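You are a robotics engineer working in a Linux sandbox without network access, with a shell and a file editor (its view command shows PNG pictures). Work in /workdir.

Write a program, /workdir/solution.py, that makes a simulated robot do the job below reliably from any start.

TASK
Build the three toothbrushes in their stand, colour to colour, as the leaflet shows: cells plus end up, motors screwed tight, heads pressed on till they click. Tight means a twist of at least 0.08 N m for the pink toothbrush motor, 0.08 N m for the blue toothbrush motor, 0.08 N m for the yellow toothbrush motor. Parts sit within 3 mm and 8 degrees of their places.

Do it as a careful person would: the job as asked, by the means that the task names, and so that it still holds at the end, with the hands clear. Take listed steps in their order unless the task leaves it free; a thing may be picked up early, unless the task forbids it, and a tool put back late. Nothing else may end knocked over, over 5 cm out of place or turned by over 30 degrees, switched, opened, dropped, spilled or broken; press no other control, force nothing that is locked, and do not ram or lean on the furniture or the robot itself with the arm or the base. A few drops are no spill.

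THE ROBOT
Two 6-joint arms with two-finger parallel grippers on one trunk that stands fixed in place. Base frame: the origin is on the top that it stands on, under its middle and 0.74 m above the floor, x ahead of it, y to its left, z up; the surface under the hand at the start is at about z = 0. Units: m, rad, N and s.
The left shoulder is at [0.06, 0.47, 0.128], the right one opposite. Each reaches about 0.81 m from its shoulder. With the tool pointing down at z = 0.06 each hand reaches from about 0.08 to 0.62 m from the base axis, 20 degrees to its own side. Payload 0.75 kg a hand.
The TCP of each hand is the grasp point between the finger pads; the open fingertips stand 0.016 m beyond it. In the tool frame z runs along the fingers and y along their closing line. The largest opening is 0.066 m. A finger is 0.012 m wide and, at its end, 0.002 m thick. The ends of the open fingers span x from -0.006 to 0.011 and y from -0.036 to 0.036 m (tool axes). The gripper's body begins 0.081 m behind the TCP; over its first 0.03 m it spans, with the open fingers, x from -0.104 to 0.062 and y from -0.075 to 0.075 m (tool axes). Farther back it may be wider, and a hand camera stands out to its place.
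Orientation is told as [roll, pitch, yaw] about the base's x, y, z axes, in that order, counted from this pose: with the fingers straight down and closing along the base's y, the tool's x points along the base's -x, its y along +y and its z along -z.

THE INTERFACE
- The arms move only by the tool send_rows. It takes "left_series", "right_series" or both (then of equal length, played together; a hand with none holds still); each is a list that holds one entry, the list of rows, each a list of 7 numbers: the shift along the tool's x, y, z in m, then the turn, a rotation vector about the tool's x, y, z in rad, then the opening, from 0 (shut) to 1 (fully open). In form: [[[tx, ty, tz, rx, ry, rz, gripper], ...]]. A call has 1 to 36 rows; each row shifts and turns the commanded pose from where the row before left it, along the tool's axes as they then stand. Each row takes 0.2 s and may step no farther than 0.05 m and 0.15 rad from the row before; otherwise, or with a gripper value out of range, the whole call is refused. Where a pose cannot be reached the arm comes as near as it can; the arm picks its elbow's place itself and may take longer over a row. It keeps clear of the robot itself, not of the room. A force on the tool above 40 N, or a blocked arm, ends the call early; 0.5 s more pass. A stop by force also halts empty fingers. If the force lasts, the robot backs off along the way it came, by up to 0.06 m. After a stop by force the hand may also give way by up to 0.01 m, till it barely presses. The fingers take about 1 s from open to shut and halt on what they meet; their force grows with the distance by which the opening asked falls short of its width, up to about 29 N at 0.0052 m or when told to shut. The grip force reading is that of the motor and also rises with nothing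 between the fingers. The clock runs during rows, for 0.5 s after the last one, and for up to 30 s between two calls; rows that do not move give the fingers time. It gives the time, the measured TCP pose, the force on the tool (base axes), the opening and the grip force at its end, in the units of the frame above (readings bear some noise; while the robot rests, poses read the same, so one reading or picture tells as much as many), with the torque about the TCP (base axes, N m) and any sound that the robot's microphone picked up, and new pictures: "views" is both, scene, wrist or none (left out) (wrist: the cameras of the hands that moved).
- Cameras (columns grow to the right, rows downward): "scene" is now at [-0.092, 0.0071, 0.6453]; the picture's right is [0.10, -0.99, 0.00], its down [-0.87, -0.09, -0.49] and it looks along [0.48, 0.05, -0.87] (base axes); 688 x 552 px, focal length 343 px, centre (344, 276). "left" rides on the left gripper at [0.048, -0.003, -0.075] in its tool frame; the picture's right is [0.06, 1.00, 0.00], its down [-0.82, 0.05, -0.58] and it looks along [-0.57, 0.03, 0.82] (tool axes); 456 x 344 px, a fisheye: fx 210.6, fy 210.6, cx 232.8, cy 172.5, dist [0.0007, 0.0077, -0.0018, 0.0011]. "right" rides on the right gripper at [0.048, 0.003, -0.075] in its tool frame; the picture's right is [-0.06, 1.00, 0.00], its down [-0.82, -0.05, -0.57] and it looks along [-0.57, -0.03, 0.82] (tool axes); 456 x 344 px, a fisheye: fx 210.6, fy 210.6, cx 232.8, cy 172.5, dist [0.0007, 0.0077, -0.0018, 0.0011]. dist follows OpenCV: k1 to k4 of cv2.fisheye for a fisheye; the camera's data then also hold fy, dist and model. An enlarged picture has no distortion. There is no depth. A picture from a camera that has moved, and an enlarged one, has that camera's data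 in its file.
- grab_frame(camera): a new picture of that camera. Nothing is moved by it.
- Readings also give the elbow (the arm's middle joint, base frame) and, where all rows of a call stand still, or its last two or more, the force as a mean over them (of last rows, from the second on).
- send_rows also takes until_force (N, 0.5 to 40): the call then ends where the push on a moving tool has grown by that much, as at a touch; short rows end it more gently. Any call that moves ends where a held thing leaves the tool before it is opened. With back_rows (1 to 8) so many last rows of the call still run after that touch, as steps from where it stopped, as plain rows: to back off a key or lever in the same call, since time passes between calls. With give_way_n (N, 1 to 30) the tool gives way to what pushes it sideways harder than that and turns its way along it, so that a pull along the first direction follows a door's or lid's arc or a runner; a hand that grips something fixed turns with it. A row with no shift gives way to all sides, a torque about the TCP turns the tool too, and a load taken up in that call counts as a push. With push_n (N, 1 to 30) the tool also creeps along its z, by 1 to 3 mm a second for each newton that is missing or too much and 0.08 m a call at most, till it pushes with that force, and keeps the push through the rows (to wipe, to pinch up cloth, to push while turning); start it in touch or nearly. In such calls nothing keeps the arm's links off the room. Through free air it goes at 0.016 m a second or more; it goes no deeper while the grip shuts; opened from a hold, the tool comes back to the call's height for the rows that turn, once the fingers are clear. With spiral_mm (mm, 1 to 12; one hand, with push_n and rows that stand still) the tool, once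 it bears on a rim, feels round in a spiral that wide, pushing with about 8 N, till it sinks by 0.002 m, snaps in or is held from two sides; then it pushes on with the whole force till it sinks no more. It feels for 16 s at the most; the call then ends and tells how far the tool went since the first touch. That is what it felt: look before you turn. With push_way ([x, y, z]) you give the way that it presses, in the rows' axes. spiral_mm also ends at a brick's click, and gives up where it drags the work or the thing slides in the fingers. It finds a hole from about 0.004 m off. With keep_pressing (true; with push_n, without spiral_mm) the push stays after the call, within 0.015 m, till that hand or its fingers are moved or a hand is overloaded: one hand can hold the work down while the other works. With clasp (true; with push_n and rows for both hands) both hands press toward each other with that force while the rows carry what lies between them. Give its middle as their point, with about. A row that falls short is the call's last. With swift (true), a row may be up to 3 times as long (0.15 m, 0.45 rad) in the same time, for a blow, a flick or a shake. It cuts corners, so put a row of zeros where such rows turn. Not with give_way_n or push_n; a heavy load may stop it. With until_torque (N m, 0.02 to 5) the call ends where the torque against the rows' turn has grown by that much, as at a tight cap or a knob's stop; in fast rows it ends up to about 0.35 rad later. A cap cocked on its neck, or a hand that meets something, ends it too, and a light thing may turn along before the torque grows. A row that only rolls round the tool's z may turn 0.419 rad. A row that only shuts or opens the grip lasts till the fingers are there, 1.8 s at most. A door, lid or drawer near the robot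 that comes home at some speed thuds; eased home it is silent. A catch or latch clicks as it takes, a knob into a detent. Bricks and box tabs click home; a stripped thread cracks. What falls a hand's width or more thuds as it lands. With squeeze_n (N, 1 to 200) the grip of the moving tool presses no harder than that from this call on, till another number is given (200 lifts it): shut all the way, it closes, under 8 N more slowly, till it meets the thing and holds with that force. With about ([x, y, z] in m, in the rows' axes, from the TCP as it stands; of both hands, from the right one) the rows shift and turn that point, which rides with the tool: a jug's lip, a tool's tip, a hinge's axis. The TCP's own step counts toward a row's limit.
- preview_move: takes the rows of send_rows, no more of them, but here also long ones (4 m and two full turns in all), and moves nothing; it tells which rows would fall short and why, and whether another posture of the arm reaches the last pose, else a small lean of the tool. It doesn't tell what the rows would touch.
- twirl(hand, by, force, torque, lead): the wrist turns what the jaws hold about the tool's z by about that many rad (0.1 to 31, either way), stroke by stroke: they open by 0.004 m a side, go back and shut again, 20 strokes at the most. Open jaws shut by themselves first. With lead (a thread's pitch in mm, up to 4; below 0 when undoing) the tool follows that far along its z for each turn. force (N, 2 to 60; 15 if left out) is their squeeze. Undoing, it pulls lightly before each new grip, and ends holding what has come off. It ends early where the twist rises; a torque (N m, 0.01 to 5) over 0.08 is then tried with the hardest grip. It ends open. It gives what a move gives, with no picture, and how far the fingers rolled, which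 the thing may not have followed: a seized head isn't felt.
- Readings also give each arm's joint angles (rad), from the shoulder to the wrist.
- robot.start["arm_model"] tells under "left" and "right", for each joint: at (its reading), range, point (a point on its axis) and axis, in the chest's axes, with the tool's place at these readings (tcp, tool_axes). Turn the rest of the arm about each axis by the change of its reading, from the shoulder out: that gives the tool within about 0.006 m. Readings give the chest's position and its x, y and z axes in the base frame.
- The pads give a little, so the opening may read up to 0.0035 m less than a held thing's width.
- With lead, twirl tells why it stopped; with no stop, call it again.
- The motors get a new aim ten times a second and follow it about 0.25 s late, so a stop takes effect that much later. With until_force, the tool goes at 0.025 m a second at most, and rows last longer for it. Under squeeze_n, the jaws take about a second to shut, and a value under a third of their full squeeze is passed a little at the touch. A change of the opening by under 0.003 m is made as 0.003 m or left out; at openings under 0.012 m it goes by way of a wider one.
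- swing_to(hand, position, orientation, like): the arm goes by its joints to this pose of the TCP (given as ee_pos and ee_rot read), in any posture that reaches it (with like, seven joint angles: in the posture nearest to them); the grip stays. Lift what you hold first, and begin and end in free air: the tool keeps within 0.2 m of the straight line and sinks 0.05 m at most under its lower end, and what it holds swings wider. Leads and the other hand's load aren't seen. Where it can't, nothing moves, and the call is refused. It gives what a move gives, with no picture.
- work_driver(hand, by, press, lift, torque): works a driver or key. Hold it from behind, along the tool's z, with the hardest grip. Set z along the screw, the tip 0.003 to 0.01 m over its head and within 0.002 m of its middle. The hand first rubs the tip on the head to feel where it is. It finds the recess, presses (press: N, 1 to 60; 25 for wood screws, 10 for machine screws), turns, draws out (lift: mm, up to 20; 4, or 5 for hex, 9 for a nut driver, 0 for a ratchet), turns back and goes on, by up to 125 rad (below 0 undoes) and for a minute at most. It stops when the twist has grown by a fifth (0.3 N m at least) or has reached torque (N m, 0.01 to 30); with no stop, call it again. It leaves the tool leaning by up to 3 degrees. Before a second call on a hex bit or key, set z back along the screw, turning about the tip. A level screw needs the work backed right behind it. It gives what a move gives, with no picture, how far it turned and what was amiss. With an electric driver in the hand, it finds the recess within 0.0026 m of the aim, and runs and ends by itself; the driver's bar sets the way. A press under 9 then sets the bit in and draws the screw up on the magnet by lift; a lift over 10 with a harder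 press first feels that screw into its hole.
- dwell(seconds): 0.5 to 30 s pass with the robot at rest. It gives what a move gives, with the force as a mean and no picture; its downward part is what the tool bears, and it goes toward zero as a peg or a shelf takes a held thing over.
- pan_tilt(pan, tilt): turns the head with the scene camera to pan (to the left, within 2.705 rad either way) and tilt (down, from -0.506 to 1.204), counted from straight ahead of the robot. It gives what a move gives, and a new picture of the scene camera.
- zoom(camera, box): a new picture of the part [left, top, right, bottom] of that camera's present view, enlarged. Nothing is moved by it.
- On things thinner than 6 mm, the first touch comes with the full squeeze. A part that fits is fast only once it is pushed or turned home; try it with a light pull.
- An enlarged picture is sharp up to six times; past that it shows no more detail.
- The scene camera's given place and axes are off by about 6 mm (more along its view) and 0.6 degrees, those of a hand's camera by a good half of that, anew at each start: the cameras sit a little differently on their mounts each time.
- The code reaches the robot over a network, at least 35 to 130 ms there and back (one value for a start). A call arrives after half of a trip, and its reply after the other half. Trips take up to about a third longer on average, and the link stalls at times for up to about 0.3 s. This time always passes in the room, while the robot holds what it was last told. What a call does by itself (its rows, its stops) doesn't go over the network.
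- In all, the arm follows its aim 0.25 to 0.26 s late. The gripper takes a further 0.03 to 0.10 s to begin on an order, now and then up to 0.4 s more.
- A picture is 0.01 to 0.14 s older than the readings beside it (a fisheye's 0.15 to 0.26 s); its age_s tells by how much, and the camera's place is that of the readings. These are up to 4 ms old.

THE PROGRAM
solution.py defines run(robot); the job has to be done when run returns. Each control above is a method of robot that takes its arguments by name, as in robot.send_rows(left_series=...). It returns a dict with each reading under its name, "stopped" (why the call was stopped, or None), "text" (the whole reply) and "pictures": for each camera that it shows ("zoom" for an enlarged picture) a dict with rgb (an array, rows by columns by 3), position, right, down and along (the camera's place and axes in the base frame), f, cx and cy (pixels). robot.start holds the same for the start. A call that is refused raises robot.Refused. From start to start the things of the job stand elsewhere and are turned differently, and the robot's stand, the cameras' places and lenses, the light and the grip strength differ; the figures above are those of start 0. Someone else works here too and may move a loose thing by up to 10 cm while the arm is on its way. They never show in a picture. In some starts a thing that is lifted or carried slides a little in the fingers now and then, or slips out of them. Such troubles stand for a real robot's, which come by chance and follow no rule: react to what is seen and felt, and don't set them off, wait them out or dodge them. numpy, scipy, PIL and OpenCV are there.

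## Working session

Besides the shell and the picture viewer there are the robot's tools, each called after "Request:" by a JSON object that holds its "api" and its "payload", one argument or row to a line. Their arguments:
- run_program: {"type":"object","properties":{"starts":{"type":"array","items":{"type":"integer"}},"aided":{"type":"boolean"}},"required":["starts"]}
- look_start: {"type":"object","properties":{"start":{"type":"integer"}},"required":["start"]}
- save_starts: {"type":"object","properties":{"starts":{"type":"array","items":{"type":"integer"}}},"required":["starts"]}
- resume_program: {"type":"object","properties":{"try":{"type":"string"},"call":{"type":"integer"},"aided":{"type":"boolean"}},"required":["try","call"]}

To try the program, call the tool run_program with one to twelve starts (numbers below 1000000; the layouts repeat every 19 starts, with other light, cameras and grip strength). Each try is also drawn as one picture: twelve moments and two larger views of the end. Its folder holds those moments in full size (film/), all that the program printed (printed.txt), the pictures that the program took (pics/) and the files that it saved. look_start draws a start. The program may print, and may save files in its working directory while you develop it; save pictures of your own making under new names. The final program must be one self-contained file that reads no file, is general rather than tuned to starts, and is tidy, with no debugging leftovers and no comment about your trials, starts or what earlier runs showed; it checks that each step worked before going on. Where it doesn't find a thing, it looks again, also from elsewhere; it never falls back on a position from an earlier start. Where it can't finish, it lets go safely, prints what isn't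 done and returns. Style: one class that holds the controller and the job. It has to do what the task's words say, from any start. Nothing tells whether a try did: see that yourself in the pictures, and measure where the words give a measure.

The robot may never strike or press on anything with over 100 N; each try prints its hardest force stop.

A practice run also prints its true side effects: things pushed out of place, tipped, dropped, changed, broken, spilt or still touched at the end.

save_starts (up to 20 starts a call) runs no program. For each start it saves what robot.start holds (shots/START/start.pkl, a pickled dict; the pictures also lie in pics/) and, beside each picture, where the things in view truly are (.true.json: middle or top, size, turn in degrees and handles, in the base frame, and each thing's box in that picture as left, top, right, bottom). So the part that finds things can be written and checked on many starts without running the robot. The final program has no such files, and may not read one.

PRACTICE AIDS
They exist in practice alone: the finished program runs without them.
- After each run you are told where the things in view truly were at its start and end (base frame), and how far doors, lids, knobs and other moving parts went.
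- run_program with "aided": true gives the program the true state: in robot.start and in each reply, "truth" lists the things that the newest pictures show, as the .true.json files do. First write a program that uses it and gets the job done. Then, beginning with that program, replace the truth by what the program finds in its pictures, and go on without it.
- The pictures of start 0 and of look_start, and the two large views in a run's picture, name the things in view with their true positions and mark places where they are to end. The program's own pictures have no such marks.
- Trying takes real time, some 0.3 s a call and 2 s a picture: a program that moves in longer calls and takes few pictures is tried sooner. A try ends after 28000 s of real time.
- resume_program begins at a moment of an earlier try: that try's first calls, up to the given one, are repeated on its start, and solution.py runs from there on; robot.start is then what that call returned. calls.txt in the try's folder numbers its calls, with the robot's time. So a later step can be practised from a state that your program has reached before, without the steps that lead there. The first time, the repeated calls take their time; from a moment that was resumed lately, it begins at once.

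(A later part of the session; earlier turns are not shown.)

Request:
{"api": "run_program", "payload": {
  "starts": [19,21,22,28,31,34,37,44,49,43,46,39],
  "aided": true
}}

```text
start 19: the program ran to its end; ended at 1352 s after 682 calls; force stops 0; side effects: none; picture: runs/030_start19/film.png
truly, at the start (base frame, m): pink toothbrush handle middle [0.291, 0.211, 0.049], turned -90.0 degrees; toothbrush dry cell middle [0.203, 0.179, 0.039], turned 28.0 degrees; pink name ring middle [0.189, -0.146, 0.018], turned -47.0 degrees; blue toothbrush handle middle [0.348, 0.401, 0.012], turned -138.0 degrees; toothbrush dry cell middle [0.201, 0.211, 0.039], turned -90.0 degrees; blue name ring middle [0.227, 0.139, 0.018], turned 57.0 degrees; yellow toothbrush handle middle [0.25, 0.182, 0.049], turned -102.0 degrees; toothbrush dry cell middle [0.254, 0.255, 0.039], turned 134.0 degrees; yellow name ring middle [0.171, -0.227, 0.018], turned -90.0 degrees; pink toothbrush motor middle [0.351, -0.24, 0.012], turned 32.0 degrees; pink bristled brush head middle [0.229, -0.171, 0.052], turned -90.0 degrees; blue toothbrush motor middle [0.285, 0.088, 0.026], turned 148.0 degrees; blue bristled brush head middle [0.229, -0.227, 0.052], turned -90.0 degrees; yellow toothbrush motor middle [0.267, -0.18, 0.026], turned -168.0 degrees; yellow bristled brush head middle [0.229, -0.115, 0.052], turned -90.0 degrees; toothbrush leaflet middle [0.448, 0.025, 0.133], turned -90.0 degrees
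truly, at the end (base frame, m): pink toothbrush handle middle [0.231, 0.082, 0.061], turned -93.0 degrees; pink name ring middle [0.231, 0.082, 0.151], turned 8.0 degrees; blue toothbrush handle middle [0.231, 0.02, 0.061], turned 88.0 degrees; blue name ring middle [0.231, 0.02, 0.151], turned 133.0 degrees; yellow toothbrush handle middle [0.231, -0.042, 0.061], turned -92.0 degrees; yellow name ring middle [0.231, -0.042, 0.151], turned -36.0 degrees; pink toothbrush motor middle [0.231, 0.082, 0.128], turned 105.0 degrees; pink bristled brush head middle [0.229, 0.082, 0.193], turned -89.0 degrees; blue toothbrush motor middle [0.231, 0.02, 0.128], turned 60.0 degrees; blue bristled brush head middle [0.229, 0.02, 0.193], turned -94.0 degrees; yellow toothbrush motor middle [0.231, -0.042, 0.128], turned -28.0 degrees; yellow bristled brush head middle [0.229, -0.042, 0.193], turned -92.0 degrees; small yellow t-shirt middle [0.349, -0.401, 0.032], its own corners (two of the hem, then the upper outer ends) [[0.27, -0.405, 0.001], [0.342, -0.397, 0.001], [0.398, -0.499, 0.001], [0.294, -0.324, 0.001]], the middle of its top edge [0.433, -0.423, 0.005], 20% lying open; toothbrush leaflet middle [0.448, 0.025, 0.133], turned -90.0 degrees; stone toothbrush stand middle [0.231, 0.02, 0.032], turned -90.0 degrees; toothbrush parts board middle [0.231, 0.02, 0.014], turned -90.0 degrees
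All three toothbrushes are built.
t=1352

start 21: the program ran to its end; ended at 1236 s after 648 calls; force stops 0; side effects: none; picture: runs/030_start21/film.png
truly, at the start (base frame, m): pink toothbrush handle middle [0.195, 0.156, 0.049], turned -45.0 degrees; toothbrush dry cell middle [0.114, -0.056, 0.039], turned -158.0 degrees; pink name ring middle [0.116, 0.069, 0.018], turned -153.0 degrees; blue toothbrush handle middle [0.306, 0.256, 0.035], turned 89.0 degrees; toothbrush dry cell middle [0.09, 0.165, 0.039], turned 70.0 degrees; blue name ring middle [0.219, -0.262, 0.018], turned 70.0 degrees; yellow toothbrush handle middle [0.244, -0.072, 0.049], turned -83.0 degrees; toothbrush dry cell middle [0.102, 0.258, 0.025], turned 107.0 degrees; yellow name ring middle [0.237, -0.336, 0.004], turned 118.0 degrees; pink toothbrush motor middle [0.278, -0.281, 0.027], turned 49.0 degrees; pink bristled brush head middle [0.179, -0.221, 0.052], turned -90.0 degrees; blue toothbrush motor middle [0.254, -0.141, 0.027], turned 150.0 degrees; blue bristled brush head middle [0.179, -0.277, 0.052], turned -90.0 degrees; yellow toothbrush motor middle [0.241, -0.221, 0.055], turned -90.0 degrees; yellow bristled brush head middle [0.179, -0.165, 0.052], turned -90.0 degrees; toothbrush leaflet middle [0.393, -0.025, 0.133], turned -90.0 degrees
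truly, at the end (base frame, m): pink toothbrush handle middle [0.181, 0.033, 0.061], turned -90.0 degrees; pink name ring middle [0.181, 0.033, 0.151], turned -51.0 degrees; blue toothbrush handle middle [0.181, -0.03, 0.061], turned 87.0 degrees; blue name ring middle [0.181, -0.03, 0.151], turned 158.0 degrees; yellow toothbrush handle middle [0.181, -0.092, 0.061], turned -91.0 degrees; yellow name ring middle [0.182, -0.092, 0.151], turned 104.0 degrees; pink toothbrush motor middle [0.181, 0.033, 0.128], turned 150.0 degrees; pink bristled brush head middle [0.179, 0.033, 0.193], turned -91.0 degrees; blue toothbrush motor middle [0.181, -0.03, 0.128], turned 0.0 degrees; blue bristled brush head middle [0.179, -0.03, 0.193], turned -90.0 degrees; yellow toothbrush motor middle [0.181, -0.092, 0.128], turned 120.0 degrees; yellow bristled brush head middle [0.179, -0.092, 0.193], turned -90.0 degrees; small yellow t-shirt middle [0.299, -0.451, 0.032], its own corners (two of the hem, then the upper outer ends) [[0.22, -0.455, 0.001], [0.292, -0.447, 0.001], [0.348, -0.549, 0.001], [0.244, -0.374, 0.001]], the middle of its top edge [0.383, -0.473, 0.005], 20% lying open; toothbrush leaflet middle [0.393, -0.025, 0.133], turned -90.0 degrees; stone toothbrush stand middle [0.181, -0.03, 0.032], turned -90.0 degrees; toothbrush parts board middle [0.181, -0.03, 0.014], turned -90.0 degrees
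All three toothbrushes are built.
t=1236

start 22: the program ran to its end; ended at 1362 s after 756 calls; force stops 0; side effects: none; picture: runs/030_start22/film.png
truly, at the start (base frame, m): pink toothbrush handle middle [0.305, 0.112, 0.049], turned -163.0 degrees; toothbrush dry cell middle [0.15, -0.037, 0.039], turned -155.0 degrees; pink name ring middle [0.137, -0.148, 0.018], turned 150.0 degrees; blue toothbrush handle middle [0.378, 0.289, 0.035], turned 159.0 degrees; toothbrush dry cell middle [0.239, 0.222, 0.039], turned 116.0 degrees; blue name ring middle [0.237, -0.266, 0.008], turned 4.0 degrees; yellow toothbrush handle middle [0.289, 0.055, 0.049], turned 116.0 degrees; toothbrush dry cell middle [0.177, 0.299, 0.039], turned 29.0 degrees; yellow name ring middle [0.163, -0.246, 0.018], turned -75.0 degrees; pink toothbrush motor middle [0.182, -0.191, 0.027], turned -130.0 degrees; pink bristled brush head middle [0.229, -0.171, 0.052], turned -90.0 degrees; blue toothbrush motor middle [0.307, -0.007, 0.027], turned 84.0 degrees; blue bristled brush head middle [0.229, -0.227, 0.052], turned -90.0 degrees; yellow toothbrush motor middle [0.316, -0.142, 0.027], turned -133.0 degrees; yellow bristled brush head middle [0.229, -0.115, 0.052], turned -90.0 degrees; toothbrush leaflet middle [0.445, -0.008, 0.133], turned -90.0 degrees
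truly, at the end (base frame, m): pink toothbrush handle middle [0.231, 0.082, 0.061], turned -92.0 degrees; pink name ring middle [0.231, 0.082, 0.151], turned -132.0 degrees; blue toothbrush handle middle [0.231, 0.02, 0.061], turned 88.0 degrees; blue name ring middle [0.231, 0.02, 0.151], turned 54.0 degrees; yellow toothbrush handle middle [0.231, -0.041, 0.061], turned 89.0 degrees; yellow name ring middle [0.23, -0.041, 0.151], turned -37.0 degrees; pink toothbrush motor middle [0.231, 0.082, 0.128], turned 131.0 degrees; pink bristled brush head middle [0.229, 0.082, 0.193], turned -92.0 degrees; blue toothbrush motor middle [0.231, 0.02, 0.128], turned 9.0 degrees; blue bristled brush head middle [0.229, 0.02, 0.193], turned -93.0 degrees; yellow toothbrush motor middle [0.231, -0.041, 0.128], turned 29.0 degrees; yellow bristled brush head middle [0.229, -0.041, 0.193], turned -92.0 degrees; small yellow t-shirt middle [0.349, -0.401, 0.032], its own corners (two of the hem, then the upper outer ends) [[0.27, -0.405, 0.001], [0.342, -0.397, 0.001], [0.398, -0.499, 0.001], [0.294, -0.324, 0.001]], the middle of its top edge [0.433, -0.423, 0.005], 20% lying open; stone toothbrush stand middle [0.231, 0.021, 0.032], turned -90.0 degrees; toothbrush leaflet middle [0.445, -0.008, 0.133], turned -90.0 degrees; toothbrush parts board middle [0.231, 0.02, 0.014], turned -90.0 degrees
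Trouble: the left arm falls short of its aim
All three toothbrushes are built.
t=1362

start 28: the program ran to its end; ended at 1376 s after 683 calls; force stops 0; side effects: none; picture: runs/030_start28/film.png
truly, at the start (base frame, m): pink toothbrush handle middle [0.2, 0.158, 0.049], turned -22.0 degrees; toothbrush dry cell middle [0.118, 0.166, 0.039], turned 66.0 degrees; pink name ring middle [0.031, -0.148, 0.004], turned 21.0 degrees; blue toothbrush handle middle [0.325, 0.288, 0.012], turned 78.0 degrees; toothbrush dry cell middle [0.079, 0.223, 0.025], turned -110.0 degrees; blue name ring middle [0.243, -0.271, 0.004], turned -64.0 degrees; yellow toothbrush handle middle [0.245, 0.022, 0.049], turned -85.0 degrees; toothbrush dry cell middle [0.081, 0.312, 0.025], turned -155.0 degrees; yellow name ring middle [0.09, -0.206, 0.018], turned -10.0 degrees; pink toothbrush motor middle [0.269, -0.219, 0.025], turned 124.0 degrees; pink bristled brush head middle [0.179, -0.171, 0.052], turned -90.0 degrees; blue toothbrush motor middle [0.251, -0.079, 0.027], turned -171.0 degrees; blue bristled brush head middle [0.179, -0.227, 0.052], turned -90.0 degrees; yellow toothbrush motor middle [0.241, -0.171, 0.055], turned -90.0 degrees; yellow bristled brush head middle [0.179, -0.115, 0.052], turned -90.0 degrees; toothbrush leaflet middle [0.391, 0.02, 0.133], turned -90.0 degrees
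truly, at the end (base frame, m): pink toothbrush handle middle [0.181, 0.082, 0.061], turned -93.0 degrees; pink name ring middle [0.181, 0.082, 0.151], turned 9.0 degrees; blue toothbrush handle middle [0.181, 0.02, 0.061], turned -92.0 degrees; blue name ring middle [0.181, 0.02, 0.151], turned -77.0 degrees; yellow toothbrush handle middle [0.181, -0.042, 0.061], turned -92.0 degrees; yellow name ring middle [0.181, -0.043, 0.151], turned -39.0 degrees; pink toothbrush motor middle [0.181, 0.082, 0.128], turned -178.0 degrees; pink bristled brush head middle [0.179, 0.082, 0.193], turned -92.0 degrees; blue toothbrush motor middle [0.181, 0.02, 0.128], turned 171.0 degrees; blue bristled brush head middle [0.179, 0.02, 0.193], turned -93.0 degrees; yellow toothbrush motor middle [0.181, -0.042, 0.128], turned 122.0 degrees; yellow bristled brush head middle [0.179, -0.042, 0.193], turned -91.0 degrees; small yellow t-shirt middle [0.299, -0.401, 0.032], its own corners (two of the hem, then the upper outer ends) [[0.22, -0.405, 0.001], [0.292, -0.397, 0.001], [0.348, -0.499, 0.001], [0.244, -0.324, 0.001]], the middle of its top edge [0.383, -0.423, 0.005], 20% lying open; toothbrush leaflet middle [0.391, 0.02, 0.133], turned -90.0 degrees; stone toothbrush stand middle [0.181, 0.02, 0.032], turned -90.0 degrees; toothbrush parts board middle [0.181, 0.02, 0.014], turned -90.0 degrees
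All three toothbrushes are built.
t=1376

start 31: the program ran to its end; ended at 1394 s after 769 calls; force stops 0; side effects: none; picture: runs/030_start31/film.png
truly, at the start (base frame, m): pink toothbrush handle middle [0.2, 0.171, 0.049], turned 158.0 degrees; toothbrush dry cell middle [0.106, -0.184, 0.039], turned -76.0 degrees; pink name ring middle [0.072, -0.14, 0.004], turned 15.0 degrees; blue toothbrush handle middle [0.301, 0.214, 0.035], turned 168.0 degrees; toothbrush dry cell middle [0.112, 0.167, 0.039], turned -26.0 degrees; blue name ring middle [0.121, -0.221, 0.018], turned -90.0 degrees; yellow toothbrush handle middle [0.262, -0.121, 0.049], turned 100.0 degrees; toothbrush dry cell middle [0.144, 0.279, 0.007], turned 0.0 degrees; yellow name ring middle [0.064, -0.267, 0.004], turned -151.0 degrees; pink toothbrush motor middle [0.248, -0.327, 0.02], turned -115.0 degrees; pink bristled brush head middle [0.179, -0.221, 0.052], turned -90.0 degrees; blue toothbrush motor middle [0.254, -0.04, 0.026], turned 171.0 degrees; blue bristled brush head middle [0.179, -0.277, 0.052], turned -90.0 degrees; yellow toothbrush motor middle [0.254, -0.205, 0.026], turned -127.0 degrees; yellow bristled brush head middle [0.179, -0.165, 0.052], turned -90.0 degrees; toothbrush leaflet middle [0.397, -0.027, 0.133], turned -90.0 degrees
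truly, at the end (base frame, m): pink toothbrush handle middle [0.181, 0.032, 0.061], turned 88.0 degrees; pink name ring middle [0.181, 0.032, 0.151], turned 179.0 degrees; blue toothbrush handle middle [0.181, -0.03, 0.061], turned -93.0 degrees; blue name ring middle [0.181, -0.03, 0.151], turned -39.0 degrees; yellow toothbrush handle middle [0.181, -0.092, 0.061], turned 88.0 degrees; yellow name ring middle [0.181, -0.093, 0.151], turned 106.0 degrees; pink toothbrush motor middle [0.181, 0.032, 0.128], turned -120.0 degrees; pink bristled brush head middle [0.179, 0.032, 0.193], turned -92.0 degrees; blue toothbrush motor middle [0.181, -0.03, 0.128], turned 150.0 degrees; blue bristled brush head middle [0.179, -0.03, 0.193], turned -92.0 degrees; yellow toothbrush motor middle [0.181, -0.092, 0.128], turned 0.0 degrees; yellow bristled brush head middle [0.179, -0.092, 0.193], turned -89.0 degrees; small yellow t-shirt middle [0.299, -0.451, 0.032], its own corners (two of the hem, then the upper outer ends) [[0.22, -0.455, 0.001], [0.292, -0.447, 0.001], [0.348, -0.549, 0.001], [0.244, -0.374, 0.001]], the middle of its top edge [0.383, -0.473, 0.005], 20% lying open; toothbrush leaflet middle [0.397, -0.027, 0.133], turned -90.0 degrees; stone toothbrush stand middle [0.181, -0.03, 0.032], turned -90.0 degrees; toothbrush parts board middle [0.181, -0.03, 0.014], turned -90.0 degrees
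All three toothbrushes are built.
t=1394

start 34: the program ran to its end; ended at 1422 s after 741 calls; force stops 0; side effects: none; picture: runs/030_start34/film.png
truly, at the start (base frame, m): pink toothbrush handle middle [0.341, 0.261, 0.049], turned -90.0 degrees; toothbrush dry cell middle [0.221, 0.082, 0.039], turned -96.0 degrees; pink name ring middle [0.226, 0.209, 0.018], turned 130.0 degrees; blue toothbrush handle middle [0.439, 0.364, 0.012], turned 87.0 degrees; toothbrush dry cell middle [0.187, 0.276, 0.039], turned 170.0 degrees; blue name ring middle [0.245, -0.126, 0.018], turned -168.0 degrees; yellow toothbrush handle middle [0.356, 0.04, 0.049], turned -79.0 degrees; toothbrush dry cell middle [0.172, 0.327, 0.025], turned -62.0 degrees; yellow name ring middle [0.187, -0.203, 0.018], turned 148.0 degrees; pink toothbrush motor middle [0.355, -0.192, 0.026], turned 157.0 degrees; pink bristled brush head middle [0.279, -0.121, 0.052], turned -90.0 degrees; blue toothbrush motor middle [0.341, -0.065, 0.055], turned -90.0 degrees; blue bristled brush head middle [0.279, -0.177, 0.052], turned -90.0 degrees; yellow toothbrush motor middle [0.341, -0.121, 0.055], turned -90.0 degrees; yellow bristled brush head middle [0.279, -0.065, 0.052], turned -90.0 degrees; stone toothbrush stand middle [0.281, 0.07, 0.032], turned -90.0 degrees
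truly, at the end (base frame, m): pink toothbrush handle middle [0.281, 0.132, 0.061], turned -93.0 degrees; pink name ring middle [0.281, 0.132, 0.151], turned -89.0 degrees; blue toothbrush handle middle [0.281, 0.07, 0.061], turned 88.0 degrees; blue name ring middle [0.281, 0.07, 0.151], turned -89.0 degrees; yellow toothbrush handle middle [0.281, 0.008, 0.061], turned -92.0 degrees; yellow name ring middle [0.281, 0.008, 0.151], turned 173.0 degrees; pink toothbrush motor middle [0.281, 0.132, 0.128], turned 17.0 degrees; pink bristled brush head middle [0.279, 0.132, 0.193], turned -91.0 degrees; blue toothbrush motor middle [0.281, 0.07, 0.128], turned -5.0 degrees; blue bristled brush head middle [0.279, 0.071, 0.193], turned -91.0 degrees; yellow toothbrush motor middle [0.281, 0.008, 0.128], turned 13.0 degrees; yellow bristled brush head middle [0.279, 0.008, 0.193], turned -92.0 degrees; small yellow t-shirt middle [0.399, -0.351, 0.032], its own corners (two of the hem, then the upper outer ends) [[0.32, -0.355, 0.001], [0.392, -0.347, 0.001], [0.448, -0.449, 0.001], [0.344, -0.274, 0.001]], the middle of its top edge [0.483, -0.373, 0.005], 20% lying open; stone toothbrush stand middle [0.281, 0.07, 0.032], turned -90.0 degrees; toothbrush parts board middle [0.281, 0.07, 0.014], turned -90.0 degrees; toothbrush leaflet middle [0.491, 0.07, 0.133], turned -90.0 degrees
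Trouble: no handle is found within reach
All three toothbrushes are built.
t=1422

start 37: the program ran to its end; ended at 1439 s after 741 calls; force stops 0; side effects: none; picture: runs/030_start37/film.png
truly, at the start (base frame, m): pink toothbrush handle middle [0.246, 0.024, 0.049], turned -111.0 degrees; toothbrush dry cell middle [0.122, 0.079, 0.039], turned -60.0 degrees; pink name ring middle [0.047, -0.124, 0.004], turned 118.0 degrees; blue toothbrush handle middle [0.27, 0.231, 0.049], turned -40.0 degrees; toothbrush dry cell middle [0.088, 0.205, 0.039], turned 175.0 degrees; blue name ring middle [0.242, -0.257, 0.018], turned -108.0 degrees; yellow toothbrush handle middle [0.208, 0.147, 0.049], turned 162.0 degrees; toothbrush dry cell middle [0.078, 0.251, 0.025], turned 19.0 degrees; yellow name ring middle [0.073, -0.215, 0.004], turned -77.0 degrees; pink toothbrush motor middle [0.243, -0.328, 0.015], turned -126.0 degrees; pink bristled brush head middle [0.179, -0.221, 0.052], turned -90.0 degrees; blue toothbrush motor middle [0.255, -0.089, 0.027], turned -131.0 degrees; blue bristled brush head middle [0.179, -0.277, 0.052], turned -90.0 degrees; yellow toothbrush motor middle [0.241, -0.221, 0.055], turned -90.0 degrees; yellow bristled brush head middle [0.179, -0.165, 0.052], turned -90.0 degrees; toothbrush leaflet middle [0.391, -0.03, 0.133], turned -90.0 degrees
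truly, at the end (base frame, m): pink toothbrush handle middle [0.181, 0.032, 0.061], turned -92.0 degrees; toothbrush dry cell middle [0.181, -0.093, 0.082], turned -76.0 degrees; pink name ring middle [0.182, 0.032, 0.151], turned 178.0 degrees; blue toothbrush handle middle [0.181, -0.031, 0.061], turned -93.0 degrees; blue name ring middle [0.182, -0.031, 0.151], turned -94.0 degrees; yellow toothbrush handle middle [0.181, -0.093, 0.061], turned 90.0 degrees; toothbrush dry cell middle [0.181, 0.031, 0.082], turned 10.0 degrees; yellow name ring middle [0.181, -0.093, 0.151], turned -178.0 degrees; pink toothbrush motor middle [0.181, 0.032, 0.128], turned 87.0 degrees; pink bristled brush head middle [0.179, 0.032, 0.193], turned -92.0 degrees; blue toothbrush motor middle [0.181, -0.031, 0.128], turned 151.0 degrees; blue bristled brush head middle [0.179, -0.031, 0.193], turned -92.0 degrees; yellow toothbrush motor middle [0.181, -0.093, 0.128], turned 119.0 degrees; yellow bristled brush head middle [0.179, -0.093, 0.193], turned -90.0 degrees; small yellow t-shirt middle [0.299, -0.451, 0.032], its own corners (two of the hem, then the upper outer ends) [[0.22, -0.455, 0.001], [0.292, -0.447, 0.001], [0.348, -0.549, 0.001], [0.244, -0.374, 0.001]], the middle of its top edge [0.383, -0.473, 0.005], 20% lying open; toothbrush leaflet middle [0.391, -0.03, 0.133], turned -90.0 degrees
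Trouble: the left arm was stopped: stopped in row 2 (left hand): the held thing left the tool; the commanded pose is now the measured one
All three toothbrushes are built.
t=1439

start 44: the program ran to its end; ended at 1328 s after 690 calls; force stops 0; side effects: none; picture: runs/030_start44/film.png
truly, at the start (base frame, m): pink toothbrush handle middle [0.203, 0.177, 0.049], turned 17.0 degrees; toothbrush dry cell middle [0.127, 0.006, 0.039], turned 165.0 degrees; pink name ring middle [0.072, -0.014, 0.008], turned -98.0 degrees; blue toothbrush handle middle [0.298, 0.213, 0.035], turned 10.0 degrees; toothbrush dry cell middle [0.077, 0.169, 0.025], turned -3.0 degrees; blue name ring middle [0.073, -0.224, 0.004], turned 86.0 degrees; yellow toothbrush handle middle [0.208, 0.094, 0.049], turned 51.0 degrees; toothbrush dry cell middle [0.168, 0.248, 0.039], turned 39.0 degrees; yellow name ring middle [0.066, -0.276, 0.004], turned 146.0 degrees; pink toothbrush motor middle [0.241, -0.277, 0.055], turned -90.0 degrees; pink bristled brush head middle [0.179, -0.221, 0.052], turned -90.0 degrees; blue toothbrush motor middle [0.23, -0.066, 0.027], turned 167.0 degrees; blue bristled brush head middle [0.179, -0.277, 0.052], turned -90.0 degrees; yellow toothbrush motor middle [0.214, -0.218, 0.026], turned 147.0 degrees; yellow bristled brush head middle [0.179, -0.165, 0.052], turned -90.0 degrees; toothbrush leaflet middle [0.391, -0.057, 0.133], turned -90.0 degrees
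truly, at the end (base frame, m): pink toothbrush handle middle [0.181, 0.032, 0.061], turned 88.0 degrees; pink name ring middle [0.181, 0.032, 0.151], turned 174.0 degrees; blue toothbrush handle middle [0.181, -0.03, 0.061], turned -93.0 degrees; blue name ring middle [0.181, -0.03, 0.151], turned -23.0 degrees; yellow toothbrush handle middle [0.181, -0.092, 0.061], turned 89.0 degrees; yellow name ring middle [0.181, -0.092, 0.151], turned 46.0 degrees; pink toothbrush motor middle [0.181, 0.032, 0.128], turned 27.0 degrees; pink bristled brush head middle [0.179, 0.033, 0.193], turned -91.0 degrees; blue toothbrush motor middle [0.181, -0.03, 0.128], turned 67.0 degrees; blue bristled brush head middle [0.179, -0.03, 0.193], turned -93.0 degrees; yellow toothbrush motor middle [0.181, -0.092, 0.128], turned 143.0 degrees; yellow bristled brush head middle [0.179, -0.092, 0.193], turned -91.0 degrees; small yellow t-shirt middle [0.299, -0.451, 0.032], its own corners (two of the hem, then the upper outer ends) [[0.22, -0.455, 0.001], [0.292, -0.447, 0.001], [0.348, -0.549, 0.001], [0.244, -0.374, 0.001]], the middle of its top edge [0.383, -0.473, 0.005], 20% lying open; toothbrush leaflet middle [0.391, -0.057, 0.133], turned -90.0 degrees; stone toothbrush stand middle [0.181, -0.03, 0.032], turned -90.0 degrees; toothbrush parts board middle [0.181, -0.03, 0.014], turned -90.0 degrees
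All three toothbrushes are built.
t=1328

start 49: the program ran to its end; ended at 1565 s after 883 calls; force stops 0; side effects: none; picture: runs/030_start49/film.png
truly, at the start (base frame, m): pink toothbrush handle middle [0.247, 0.026, 0.049], turned -114.0 degrees; toothbrush dry cell middle [0.057, -0.042, 0.007], turned -83.0 degrees; pink name ring middle [0.021, -0.198, 0.004], turned 73.0 degrees; blue toothbrush handle middle [0.247, 0.305, 0.012], turned -1.0 degrees; toothbrush dry cell middle [0.151, 0.161, 0.039], turned -90.0 degrees; blue name ring middle [0.303, -0.298, 0.004], turned -71.0 degrees; yellow toothbrush handle middle [0.203, 0.17, 0.049], turned 15.0 degrees; toothbrush dry cell middle [0.18, 0.228, 0.039], turned 154.0 degrees; yellow name ring middle [0.156, -0.319, 0.004], turned -29.0 degrees; pink toothbrush motor middle [0.241, -0.277, 0.055], turned -90.0 degrees; pink bristled brush head middle [0.179, -0.221, 0.052], turned -90.0 degrees; blue toothbrush motor middle [0.264, -0.053, 0.027], turned -89.0 degrees; blue bristled brush head middle [0.179, -0.277, 0.052], turned -90.0 degrees; yellow toothbrush motor middle [0.241, -0.221, 0.055], turned -90.0 degrees; yellow bristled brush head middle [0.179, -0.165, 0.052], turned -90.0 degrees; toothbrush leaflet middle [0.395, -0.042, 0.133], turned -90.0 degrees
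truly, at the end (base frame, m): pink toothbrush handle middle [0.181, 0.032, 0.061], turned -94.0 degrees; toothbrush dry cell middle [0.182, -0.092, 0.082], turned -47.0 degrees; pink name ring middle [0.181, 0.032, 0.151], turned 62.0 degrees; blue toothbrush handle middle [0.181, -0.03, 0.061], turned 88.0 degrees; blue name ring middle [0.18, -0.03, 0.151], turned 168.0 degrees; yellow toothbrush handle middle [0.181, -0.091, 0.061], turned -91.0 degrees; toothbrush dry cell middle [0.181, -0.03, 0.082], turned 138.0 degrees; yellow name ring middle [0.181, -0.091, 0.151], turned 137.0 degrees; pink toothbrush motor middle [0.181, 0.032, 0.128], turned -142.0 degrees; pink bristled brush head middle [0.179, 0.032, 0.193], turned -94.0 degrees; blue toothbrush motor middle [0.181, -0.03, 0.128], turned 92.0 degrees; blue bristled brush head middle [0.179, -0.029, 0.193], turned -92.0 degrees; yellow toothbrush motor middle [0.181, -0.091, 0.128], turned 117.0 degrees; yellow bristled brush head middle [0.179, -0.092, 0.193], turned -89.0 degrees; small yellow t-shirt middle [0.299, -0.451, 0.032], its own corners (two of the hem, then the upper outer ends) [[0.22, -0.455, 0.001], [0.292, -0.447, 0.001], [0.348, -0.549, 0.001], [0.244, -0.374, 0.001]], the middle of its top edge [0.383, -0.473, 0.005], 20% lying open; toothbrush leaflet middle [0.395, -0.042, 0.133], turned -90.0 degrees
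Trouble: the right arm was stopped: stopped in row 8 (right hand): the held thing left the tool; the commanded pose is now the measured one
Trouble: the right arm was stopped: stopped in row 5 (right hand): the held thing left the tool; the commanded pose is now the measured one
All three toothbrushes are built.
t=1565

start 43: the program ran to its end; ended at 1290 s after 720 calls; force stops 0; side effects: none; picture: runs/030_start43/film.png
truly, at the start (base frame, m): pink toothbrush handle middle [0.243, 0.055, 0.049], turned -180.0 degrees; toothbrush dry cell middle [0.089, -0.114, 0.039], turned -177.0 degrees; pink name ring middle [0.058, -0.123, 0.004], turned -145.0 degrees; blue toothbrush handle middle [0.341, 0.228, 0.035], turned -18.0 degrees; toothbrush dry cell middle [0.186, 0.166, 0.039], turned 57.0 degrees; blue name ring middle [0.076, -0.27, 0.004], turned 25.0 degrees; yellow toothbrush handle middle [0.241, 0.105, 0.049], turned -90.0 degrees; toothbrush dry cell middle [0.114, 0.231, 0.039], turned -69.0 degrees; yellow name ring middle [0.117, -0.257, 0.018], turned 101.0 degrees; pink toothbrush motor middle [0.096, -0.215, 0.027], turned -159.0 degrees; pink bristled brush head middle [0.179, -0.221, 0.052], turned -90.0 degrees; blue toothbrush motor middle [0.213, -0.169, 0.026], turned 172.0 degrees; blue bristled brush head middle [0.179, -0.277, 0.052], turned -90.0 degrees; yellow toothbrush motor middle [0.241, -0.221, 0.055], turned -90.0 degrees; yellow bristled brush head middle [0.179, -0.165, 0.052], turned -90.0 degrees; toothbrush leaflet middle [0.391, -0.03, 0.133], turned -90.0 degrees
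truly, at the end (base frame, m): pink toothbrush handle middle [0.181, 0.032, 0.061], turned -94.0 degrees; blue toothbrush handle middle [0.181, -0.03, 0.061], turned 88.0 degrees; blue name ring middle [0.181, -0.031, 0.151], turned -144.0 degrees; yellow toothbrush handle middle [0.181, -0.092, 0.061], turned -93.0 degrees; yellow name ring middle [0.182, -0.092, 0.151], turned 51.0 degrees; pink toothbrush motor middle [0.181, 0.032, 0.128], turned 118.0 degrees; pink bristled brush head middle [0.179, 0.032, 0.193], turned -92.0 degrees; blue toothbrush motor middle [0.181, -0.03, 0.128], turned 63.0 degrees; blue bristled brush head middle [0.179, -0.03, 0.193], turned -92.0 degrees; yellow toothbrush motor middle [0.181, -0.092, 0.128], turned 120.0 degrees; yellow bristled brush head middle [0.179, -0.092, 0.193], turned -90.0 degrees; small yellow t-shirt middle [0.299, -0.451, 0.032], its own corners (two of the hem, then the upper outer ends) [[0.22, -0.455, 0.001], [0.292, -0.447, 0.001], [0.348, -0.549, 0.001], [0.244, -0.374, 0.001]], the middle of its top edge [0.383, -0.473, 0.005], 20% lying open; toothbrush leaflet middle [0.391, -0.03, 0.133], turned -90.0 degrees; stone toothbrush stand middle [0.181, -0.03, 0.032], turned -90.0 degrees; toothbrush parts board middle [0.181, -0.03, 0.014], turned -90.0 degrees
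Trouble: the pink ring is not where it was
All three toothbrushes are built.
t=1290

start 46: the program ran to its end; ended at 1202 s after 684 calls; force stops 0; side effects: none; picture: runs/030_start46/film.png
truly, at the start (base frame, m): pink toothbrush handle middle [0.196, 0.182, 0.049], turned -106.0 degrees; toothbrush dry cell middle [0.06, -0.158, 0.007], turned -84.0 degrees; pink name ring middle [0.035, -0.202, 0.004], turned -115.0 degrees; blue toothbrush handle middle [0.312, 0.222, 0.035], turned 23.0 degrees; toothbrush dry cell middle [0.187, 0.136, 0.039], turned -28.0 degrees; blue name ring middle [0.172, -0.308, 0.018], turned 166.0 degrees; yellow toothbrush handle middle [0.245, -0.026, 0.049], turned 95.0 degrees; toothbrush dry cell middle [0.13, 0.262, 0.025], turned -128.0 degrees; yellow name ring middle [0.074, -0.267, 0.008], turned -90.0 degrees; pink toothbrush motor middle [0.251, -0.337, 0.012], turned -96.0 degrees; pink bristled brush head middle [0.179, -0.221, 0.052], turned -90.0 degrees; blue toothbrush motor middle [0.241, -0.165, 0.055], turned -90.0 degrees; blue bristled brush head middle [0.179, -0.277, 0.052], turned -90.0 degrees; yellow toothbrush motor middle [0.241, -0.221, 0.055], turned -90.0 degrees; yellow bristled brush head middle [0.179, -0.165, 0.052], turned -90.0 degrees; toothbrush leaflet middle [0.391, -0.03, 0.133], turned -90.0 degrees
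truly, at the end (base frame, m): pink toothbrush handle middle [0.181, 0.032, 0.061], turned -92.0 degrees; pink name ring middle [0.181, 0.031, 0.151], turned -57.0 degrees; blue toothbrush handle middle [0.181, -0.03, 0.061], turned 88.0 degrees; blue name ring middle [0.181, -0.03, 0.151], turned 152.0 degrees; yellow toothbrush handle middle [0.181, -0.092, 0.061], turned 88.0 degrees; yellow name ring middle [0.182, -0.092, 0.151], turned -127.0 degrees; pink toothbrush motor middle [0.181, 0.032, 0.128], turned 93.0 degrees; pink bristled brush head middle [0.179, 0.032, 0.193], turned -92.0 degrees; blue toothbrush motor middle [0.181, -0.03, 0.128], turned 119.0 degrees; blue bristled brush head middle [0.179, -0.03, 0.193], turned -92.0 degrees; yellow toothbrush motor middle [0.181, -0.092, 0.128], turned 121.0 degrees; yellow bristled brush head middle [0.179, -0.092, 0.193], turned -90.0 degrees; small yellow t-shirt middle [0.299, -0.451, 0.032], its own corners (two of the hem, then the upper outer ends) [[0.22, -0.455, 0.001], [0.292, -0.447, 0.001], [0.348, -0.549, 0.001], [0.244, -0.374, 0.001]], the middle of its top edge [0.383, -0.473, 0.005], 20% lying open; toothbrush leaflet middle [0.391, -0.03, 0.133], turned -90.0 degrees; stone toothbrush stand middle [0.181, -0.03, 0.032], turned -90.0 degrees; toothbrush parts board middle [0.181, -0.03, 0.014], turned -90.0 degrees
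All three toothbrushes are built.
t=1202

start 39: the program ran to its end; ended at 1530 s after 753 calls; force stops 0; side effects: none; picture: runs/030_start39/film.png
truly, at the start (base frame, m): pink toothbrush handle middle [0.241, 0.261, 0.049], turned -90.0 degrees; toothbrush dry cell middle [0.055, 0.106, 0.007], turned -89.0 degrees; pink name ring middle [0.092, -0.008, 0.018], turned 31.0 degrees; blue toothbrush handle middle [0.327, 0.315, 0.035], turned 68.0 degrees; toothbrush dry cell middle [0.173, 0.268, 0.039], turned 22.0 degrees; blue name ring middle [0.133, -0.154, 0.018], turned -77.0 degrees; yellow toothbrush handle middle [0.24, 0.148, 0.049], turned 15.0 degrees; toothbrush dry cell middle [0.163, 0.38, 0.007], turned 1.0 degrees; yellow name ring middle [0.286, -0.168, 0.004], turned -109.0 degrees; pink toothbrush motor middle [0.261, -0.222, 0.021], turned -137.0 degrees; pink bristled brush head middle [0.179, -0.121, 0.052], turned -90.0 degrees; blue toothbrush motor middle [0.251, -0.023, 0.027], turned -151.0 degrees; blue bristled brush head middle [0.179, -0.177, 0.052], turned -90.0 degrees; yellow toothbrush motor middle [0.265, 0.028, 0.027], turned -144.0 degrees; yellow bristled brush head middle [0.179, -0.065, 0.052], turned -90.0 degrees; toothbrush leaflet middle [0.391, 0.07, 0.133], turned -90.0 degrees
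truly, at the end (base frame, m): pink toothbrush handle middle [0.181, 0.132, 0.061], turned -93.0 degrees; pink name ring middle [0.181, 0.133, 0.151], turned -10.0 degrees; blue toothbrush handle middle [0.181, 0.07, 0.061], turned -91.0 degrees; blue name ring middle [0.181, 0.07, 0.151], turned 6.0 degrees; yellow toothbrush handle middle [0.181, 0.008, 0.061], turned -91.0 degrees; yellow name ring middle [0.181, 0.007, 0.151], turned 144.0 degrees; pink toothbrush motor middle [0.181, 0.132, 0.128], turned 114.0 degrees; pink bristled brush head middle [0.179, 0.132, 0.193], turned -96.0 degrees; blue toothbrush motor middle [0.181, 0.07, 0.128], turned -60.0 degrees; blue bristled brush head middle [0.179, 0.07, 0.193], turned -93.0 degrees; yellow toothbrush motor middle [0.181, 0.008, 0.128], turned 122.0 degrees; yellow bristled brush head middle [0.179, 0.008, 0.193], turned -92.0 degrees; small yellow t-shirt middle [0.299, -0.351, 0.032], its own corners (two of the hem, then the upper outer ends) [[0.22, -0.355, 0.001], [0.292, -0.347, 0.001], [0.348, -0.449, 0.001], [0.244, -0.274, 0.001]], the middle of its top edge [0.383, -0.373, 0.005], 20% lying open; toothbrush leaflet middle [0.391, 0.07, 0.133], turned -90.0 degrees; stone toothbrush stand middle [0.181, 0.07, 0.032], turned -90.0 degrees; toothbrush parts board middle [0.181, 0.07, 0.014], turned -90.0 degrees
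All three toothbrushes are built.
t=1530
```

```bash
cd /workdir; grep -n "ring\|TROUBLE\|STOP" runs/030_start43/trace.txt | cut -c1-210 | sed -n 1,60p
```

```text
29:  29.1 #34 FOUND name=pink ring hits=64.3 share=0.905 least=0.5
30:  29.1 #34 FOUND name=yellow ring hits=55.3 share=0.826 least=0.5
31:  29.1 #34 FOUND name=blue ring hits=54.6 share=0.78 least=0.5
249: 590.6 #351 STOP why=the twist at the wrist rose to the torque asked for
298: 804.4 #424 STOP why=the twist at the wrist rose to the torque asked for
346: 997.0 #495 STOP why=the twist at the wrist rose to the torque asked for
351:1005.4 #501 MOVE part=yellow ring arm=right cost=0.619 lean=0 w=18 pocket=2 goal=[  0. -62. 149.]
354:1018.6 #504 refit part=yellow ring hits=133 share=0.907 d=[-0.   0.2 -0.1  2.7  5.2 -0. ] mid=[ -64.  -226.9   17.9] spin=0.000393 tilt=0.34 true=[ -64. -227.   18.]y101.0t0 pic=59
362:1030.3 #514 load part=yellow ring hits=127 share=0.724 d=[  0.    0.1   0.2 -14.5  -9.5   2.6] n=1 mid=[ -0.3 -62.7 184.3] spin=-45.4 tilt=2.38 true=[ -1. -63. 186.]y51.0t1 pic=60
372:1039.9 #525 refit part=yellow ring hits=62.3 share=0.572 d=[ 0.3 -0.5 -0.9  3.6  1.9 -1.9] mid=[  0.3 -62.6 150.1] spin=-0.109 tilt=0.232 true=[  0. -63. 151.]y52.0t0 pic=62
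374:1041.3 #526 MOVE part=pink ring arm=right cost=0.695 lean=0 w=18 pocket=0 goal=[  0.  62. 149.]
377:1052.6 #529 refit part=pink ring hits=0 share=0 d=[0. 0. 0. 0. 0. 0.] mid=[-122.9  -93.3    3.9] spin=5 tilt=0.102 true=[-154.  -40.    4.]y-146.0t0 pic=63
378:1052.6 #529 TROUBLE why=the pink ring is not where it was
398:1086.4 #561 FOUND name=pink ring hits=70 share=0.865 least=0.5
399:1086.4 #561 FOUND name=blue ring hits=41.9 share=0.839 least=0.5
401:1095.0 #562 MOVE part=pink ring arm=right cost=1.52 lean=18 w=18 pocket=0 goal=[  0.  62. 149.]
404:1104.5 #565 refit part=pink ring hits=135 share=0.92 d=[ 0.2  0.2 -0.2  1.8 -0.6 -0. ] mid=[-153.8  -40.3    3.9] spin=-0.000304 tilt=0.143 true=[-154.  -40.    4.]y-146.0t0 pic=64
412:1122.4 #577 load part=pink ring hits=108 share=0.585 d=[  0.2   0.1   0.6  -0.7 -22.    0.8] n=1 mid=[ -1.   61.2 184.2] spin=-0.267 tilt=2.04 true=[ -2.  61. 185.]y-143.0t2 pic=65
422:1132.1 #588 refit part=pink ring hits=69.6 share=0.49 d=[ 0.4 -0.2  1.4  1.3  2.6  1.1] mid=[  0.4  61.8 152.4] spin=0.0616 tilt=0.169 true=[  0.  61. 151.]y-142.0t0 pic=67
424:1133.6 #589 MOVE part=blue ring arm=right cost=1.73 lean=12 w=18 pocket=1 goal=[  0.   0. 149.]
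428:1145.1 #594 refit part=blue ring hits=131 share=0.894 d=[-0.2  0.3 -0.3  0.7 12.8 -0. ] mid=[-105.1 -240.1    3.9] spin=0.000164 tilt=0.728 true=[-105. -240.    4.]y25.0t0 pic=68
436:1160.6 #604 load part=blue ring hits=145 share=0.73 d=[ 0.3  0.2  0.6  6.8 -9.9  3.2] n=1 mid=[  0.3  -1.7 184.4] spin=-165 tilt=1.57 true=[ -1.  -2. 185.]y-150.0t1 pic=69
446:1170.3 #615 refit part=blue ring hits=95.2 share=0.744 d=[ 0.6 -0.4 -0.2  2.4  3.8  1.1] mid=[  0.6  -0.4 150.8] spin=0.0646 tilt=0.257 true=[  0.  -1. 151.]y-144.0t0 pic=71
460:1193.8 #632 stack top=blue ring hits=51.7 share=0.587 at=[  0.8  -0.2 155. ] axis=[ 1.7 -0.4] pic=74
464:1195.5 #635 stack top=blue ring hits=51.3 share=0.583 at=[  0.9  -0.2 155. ] axis=[ 2.1 -0.5] pic=76
493:1232.6 #667 stack top=pink ring hits=62.3 share=0.76 at=[  0.4  61.9 155. ] axis=[ 0.9 -0.1] pic=80
522:1273.5 #704 stack top=yellow ring hits=62.4 share=0.657 at=[  0.5 -61.9 155.1] axis=[1.2 0.1] pic=84
```

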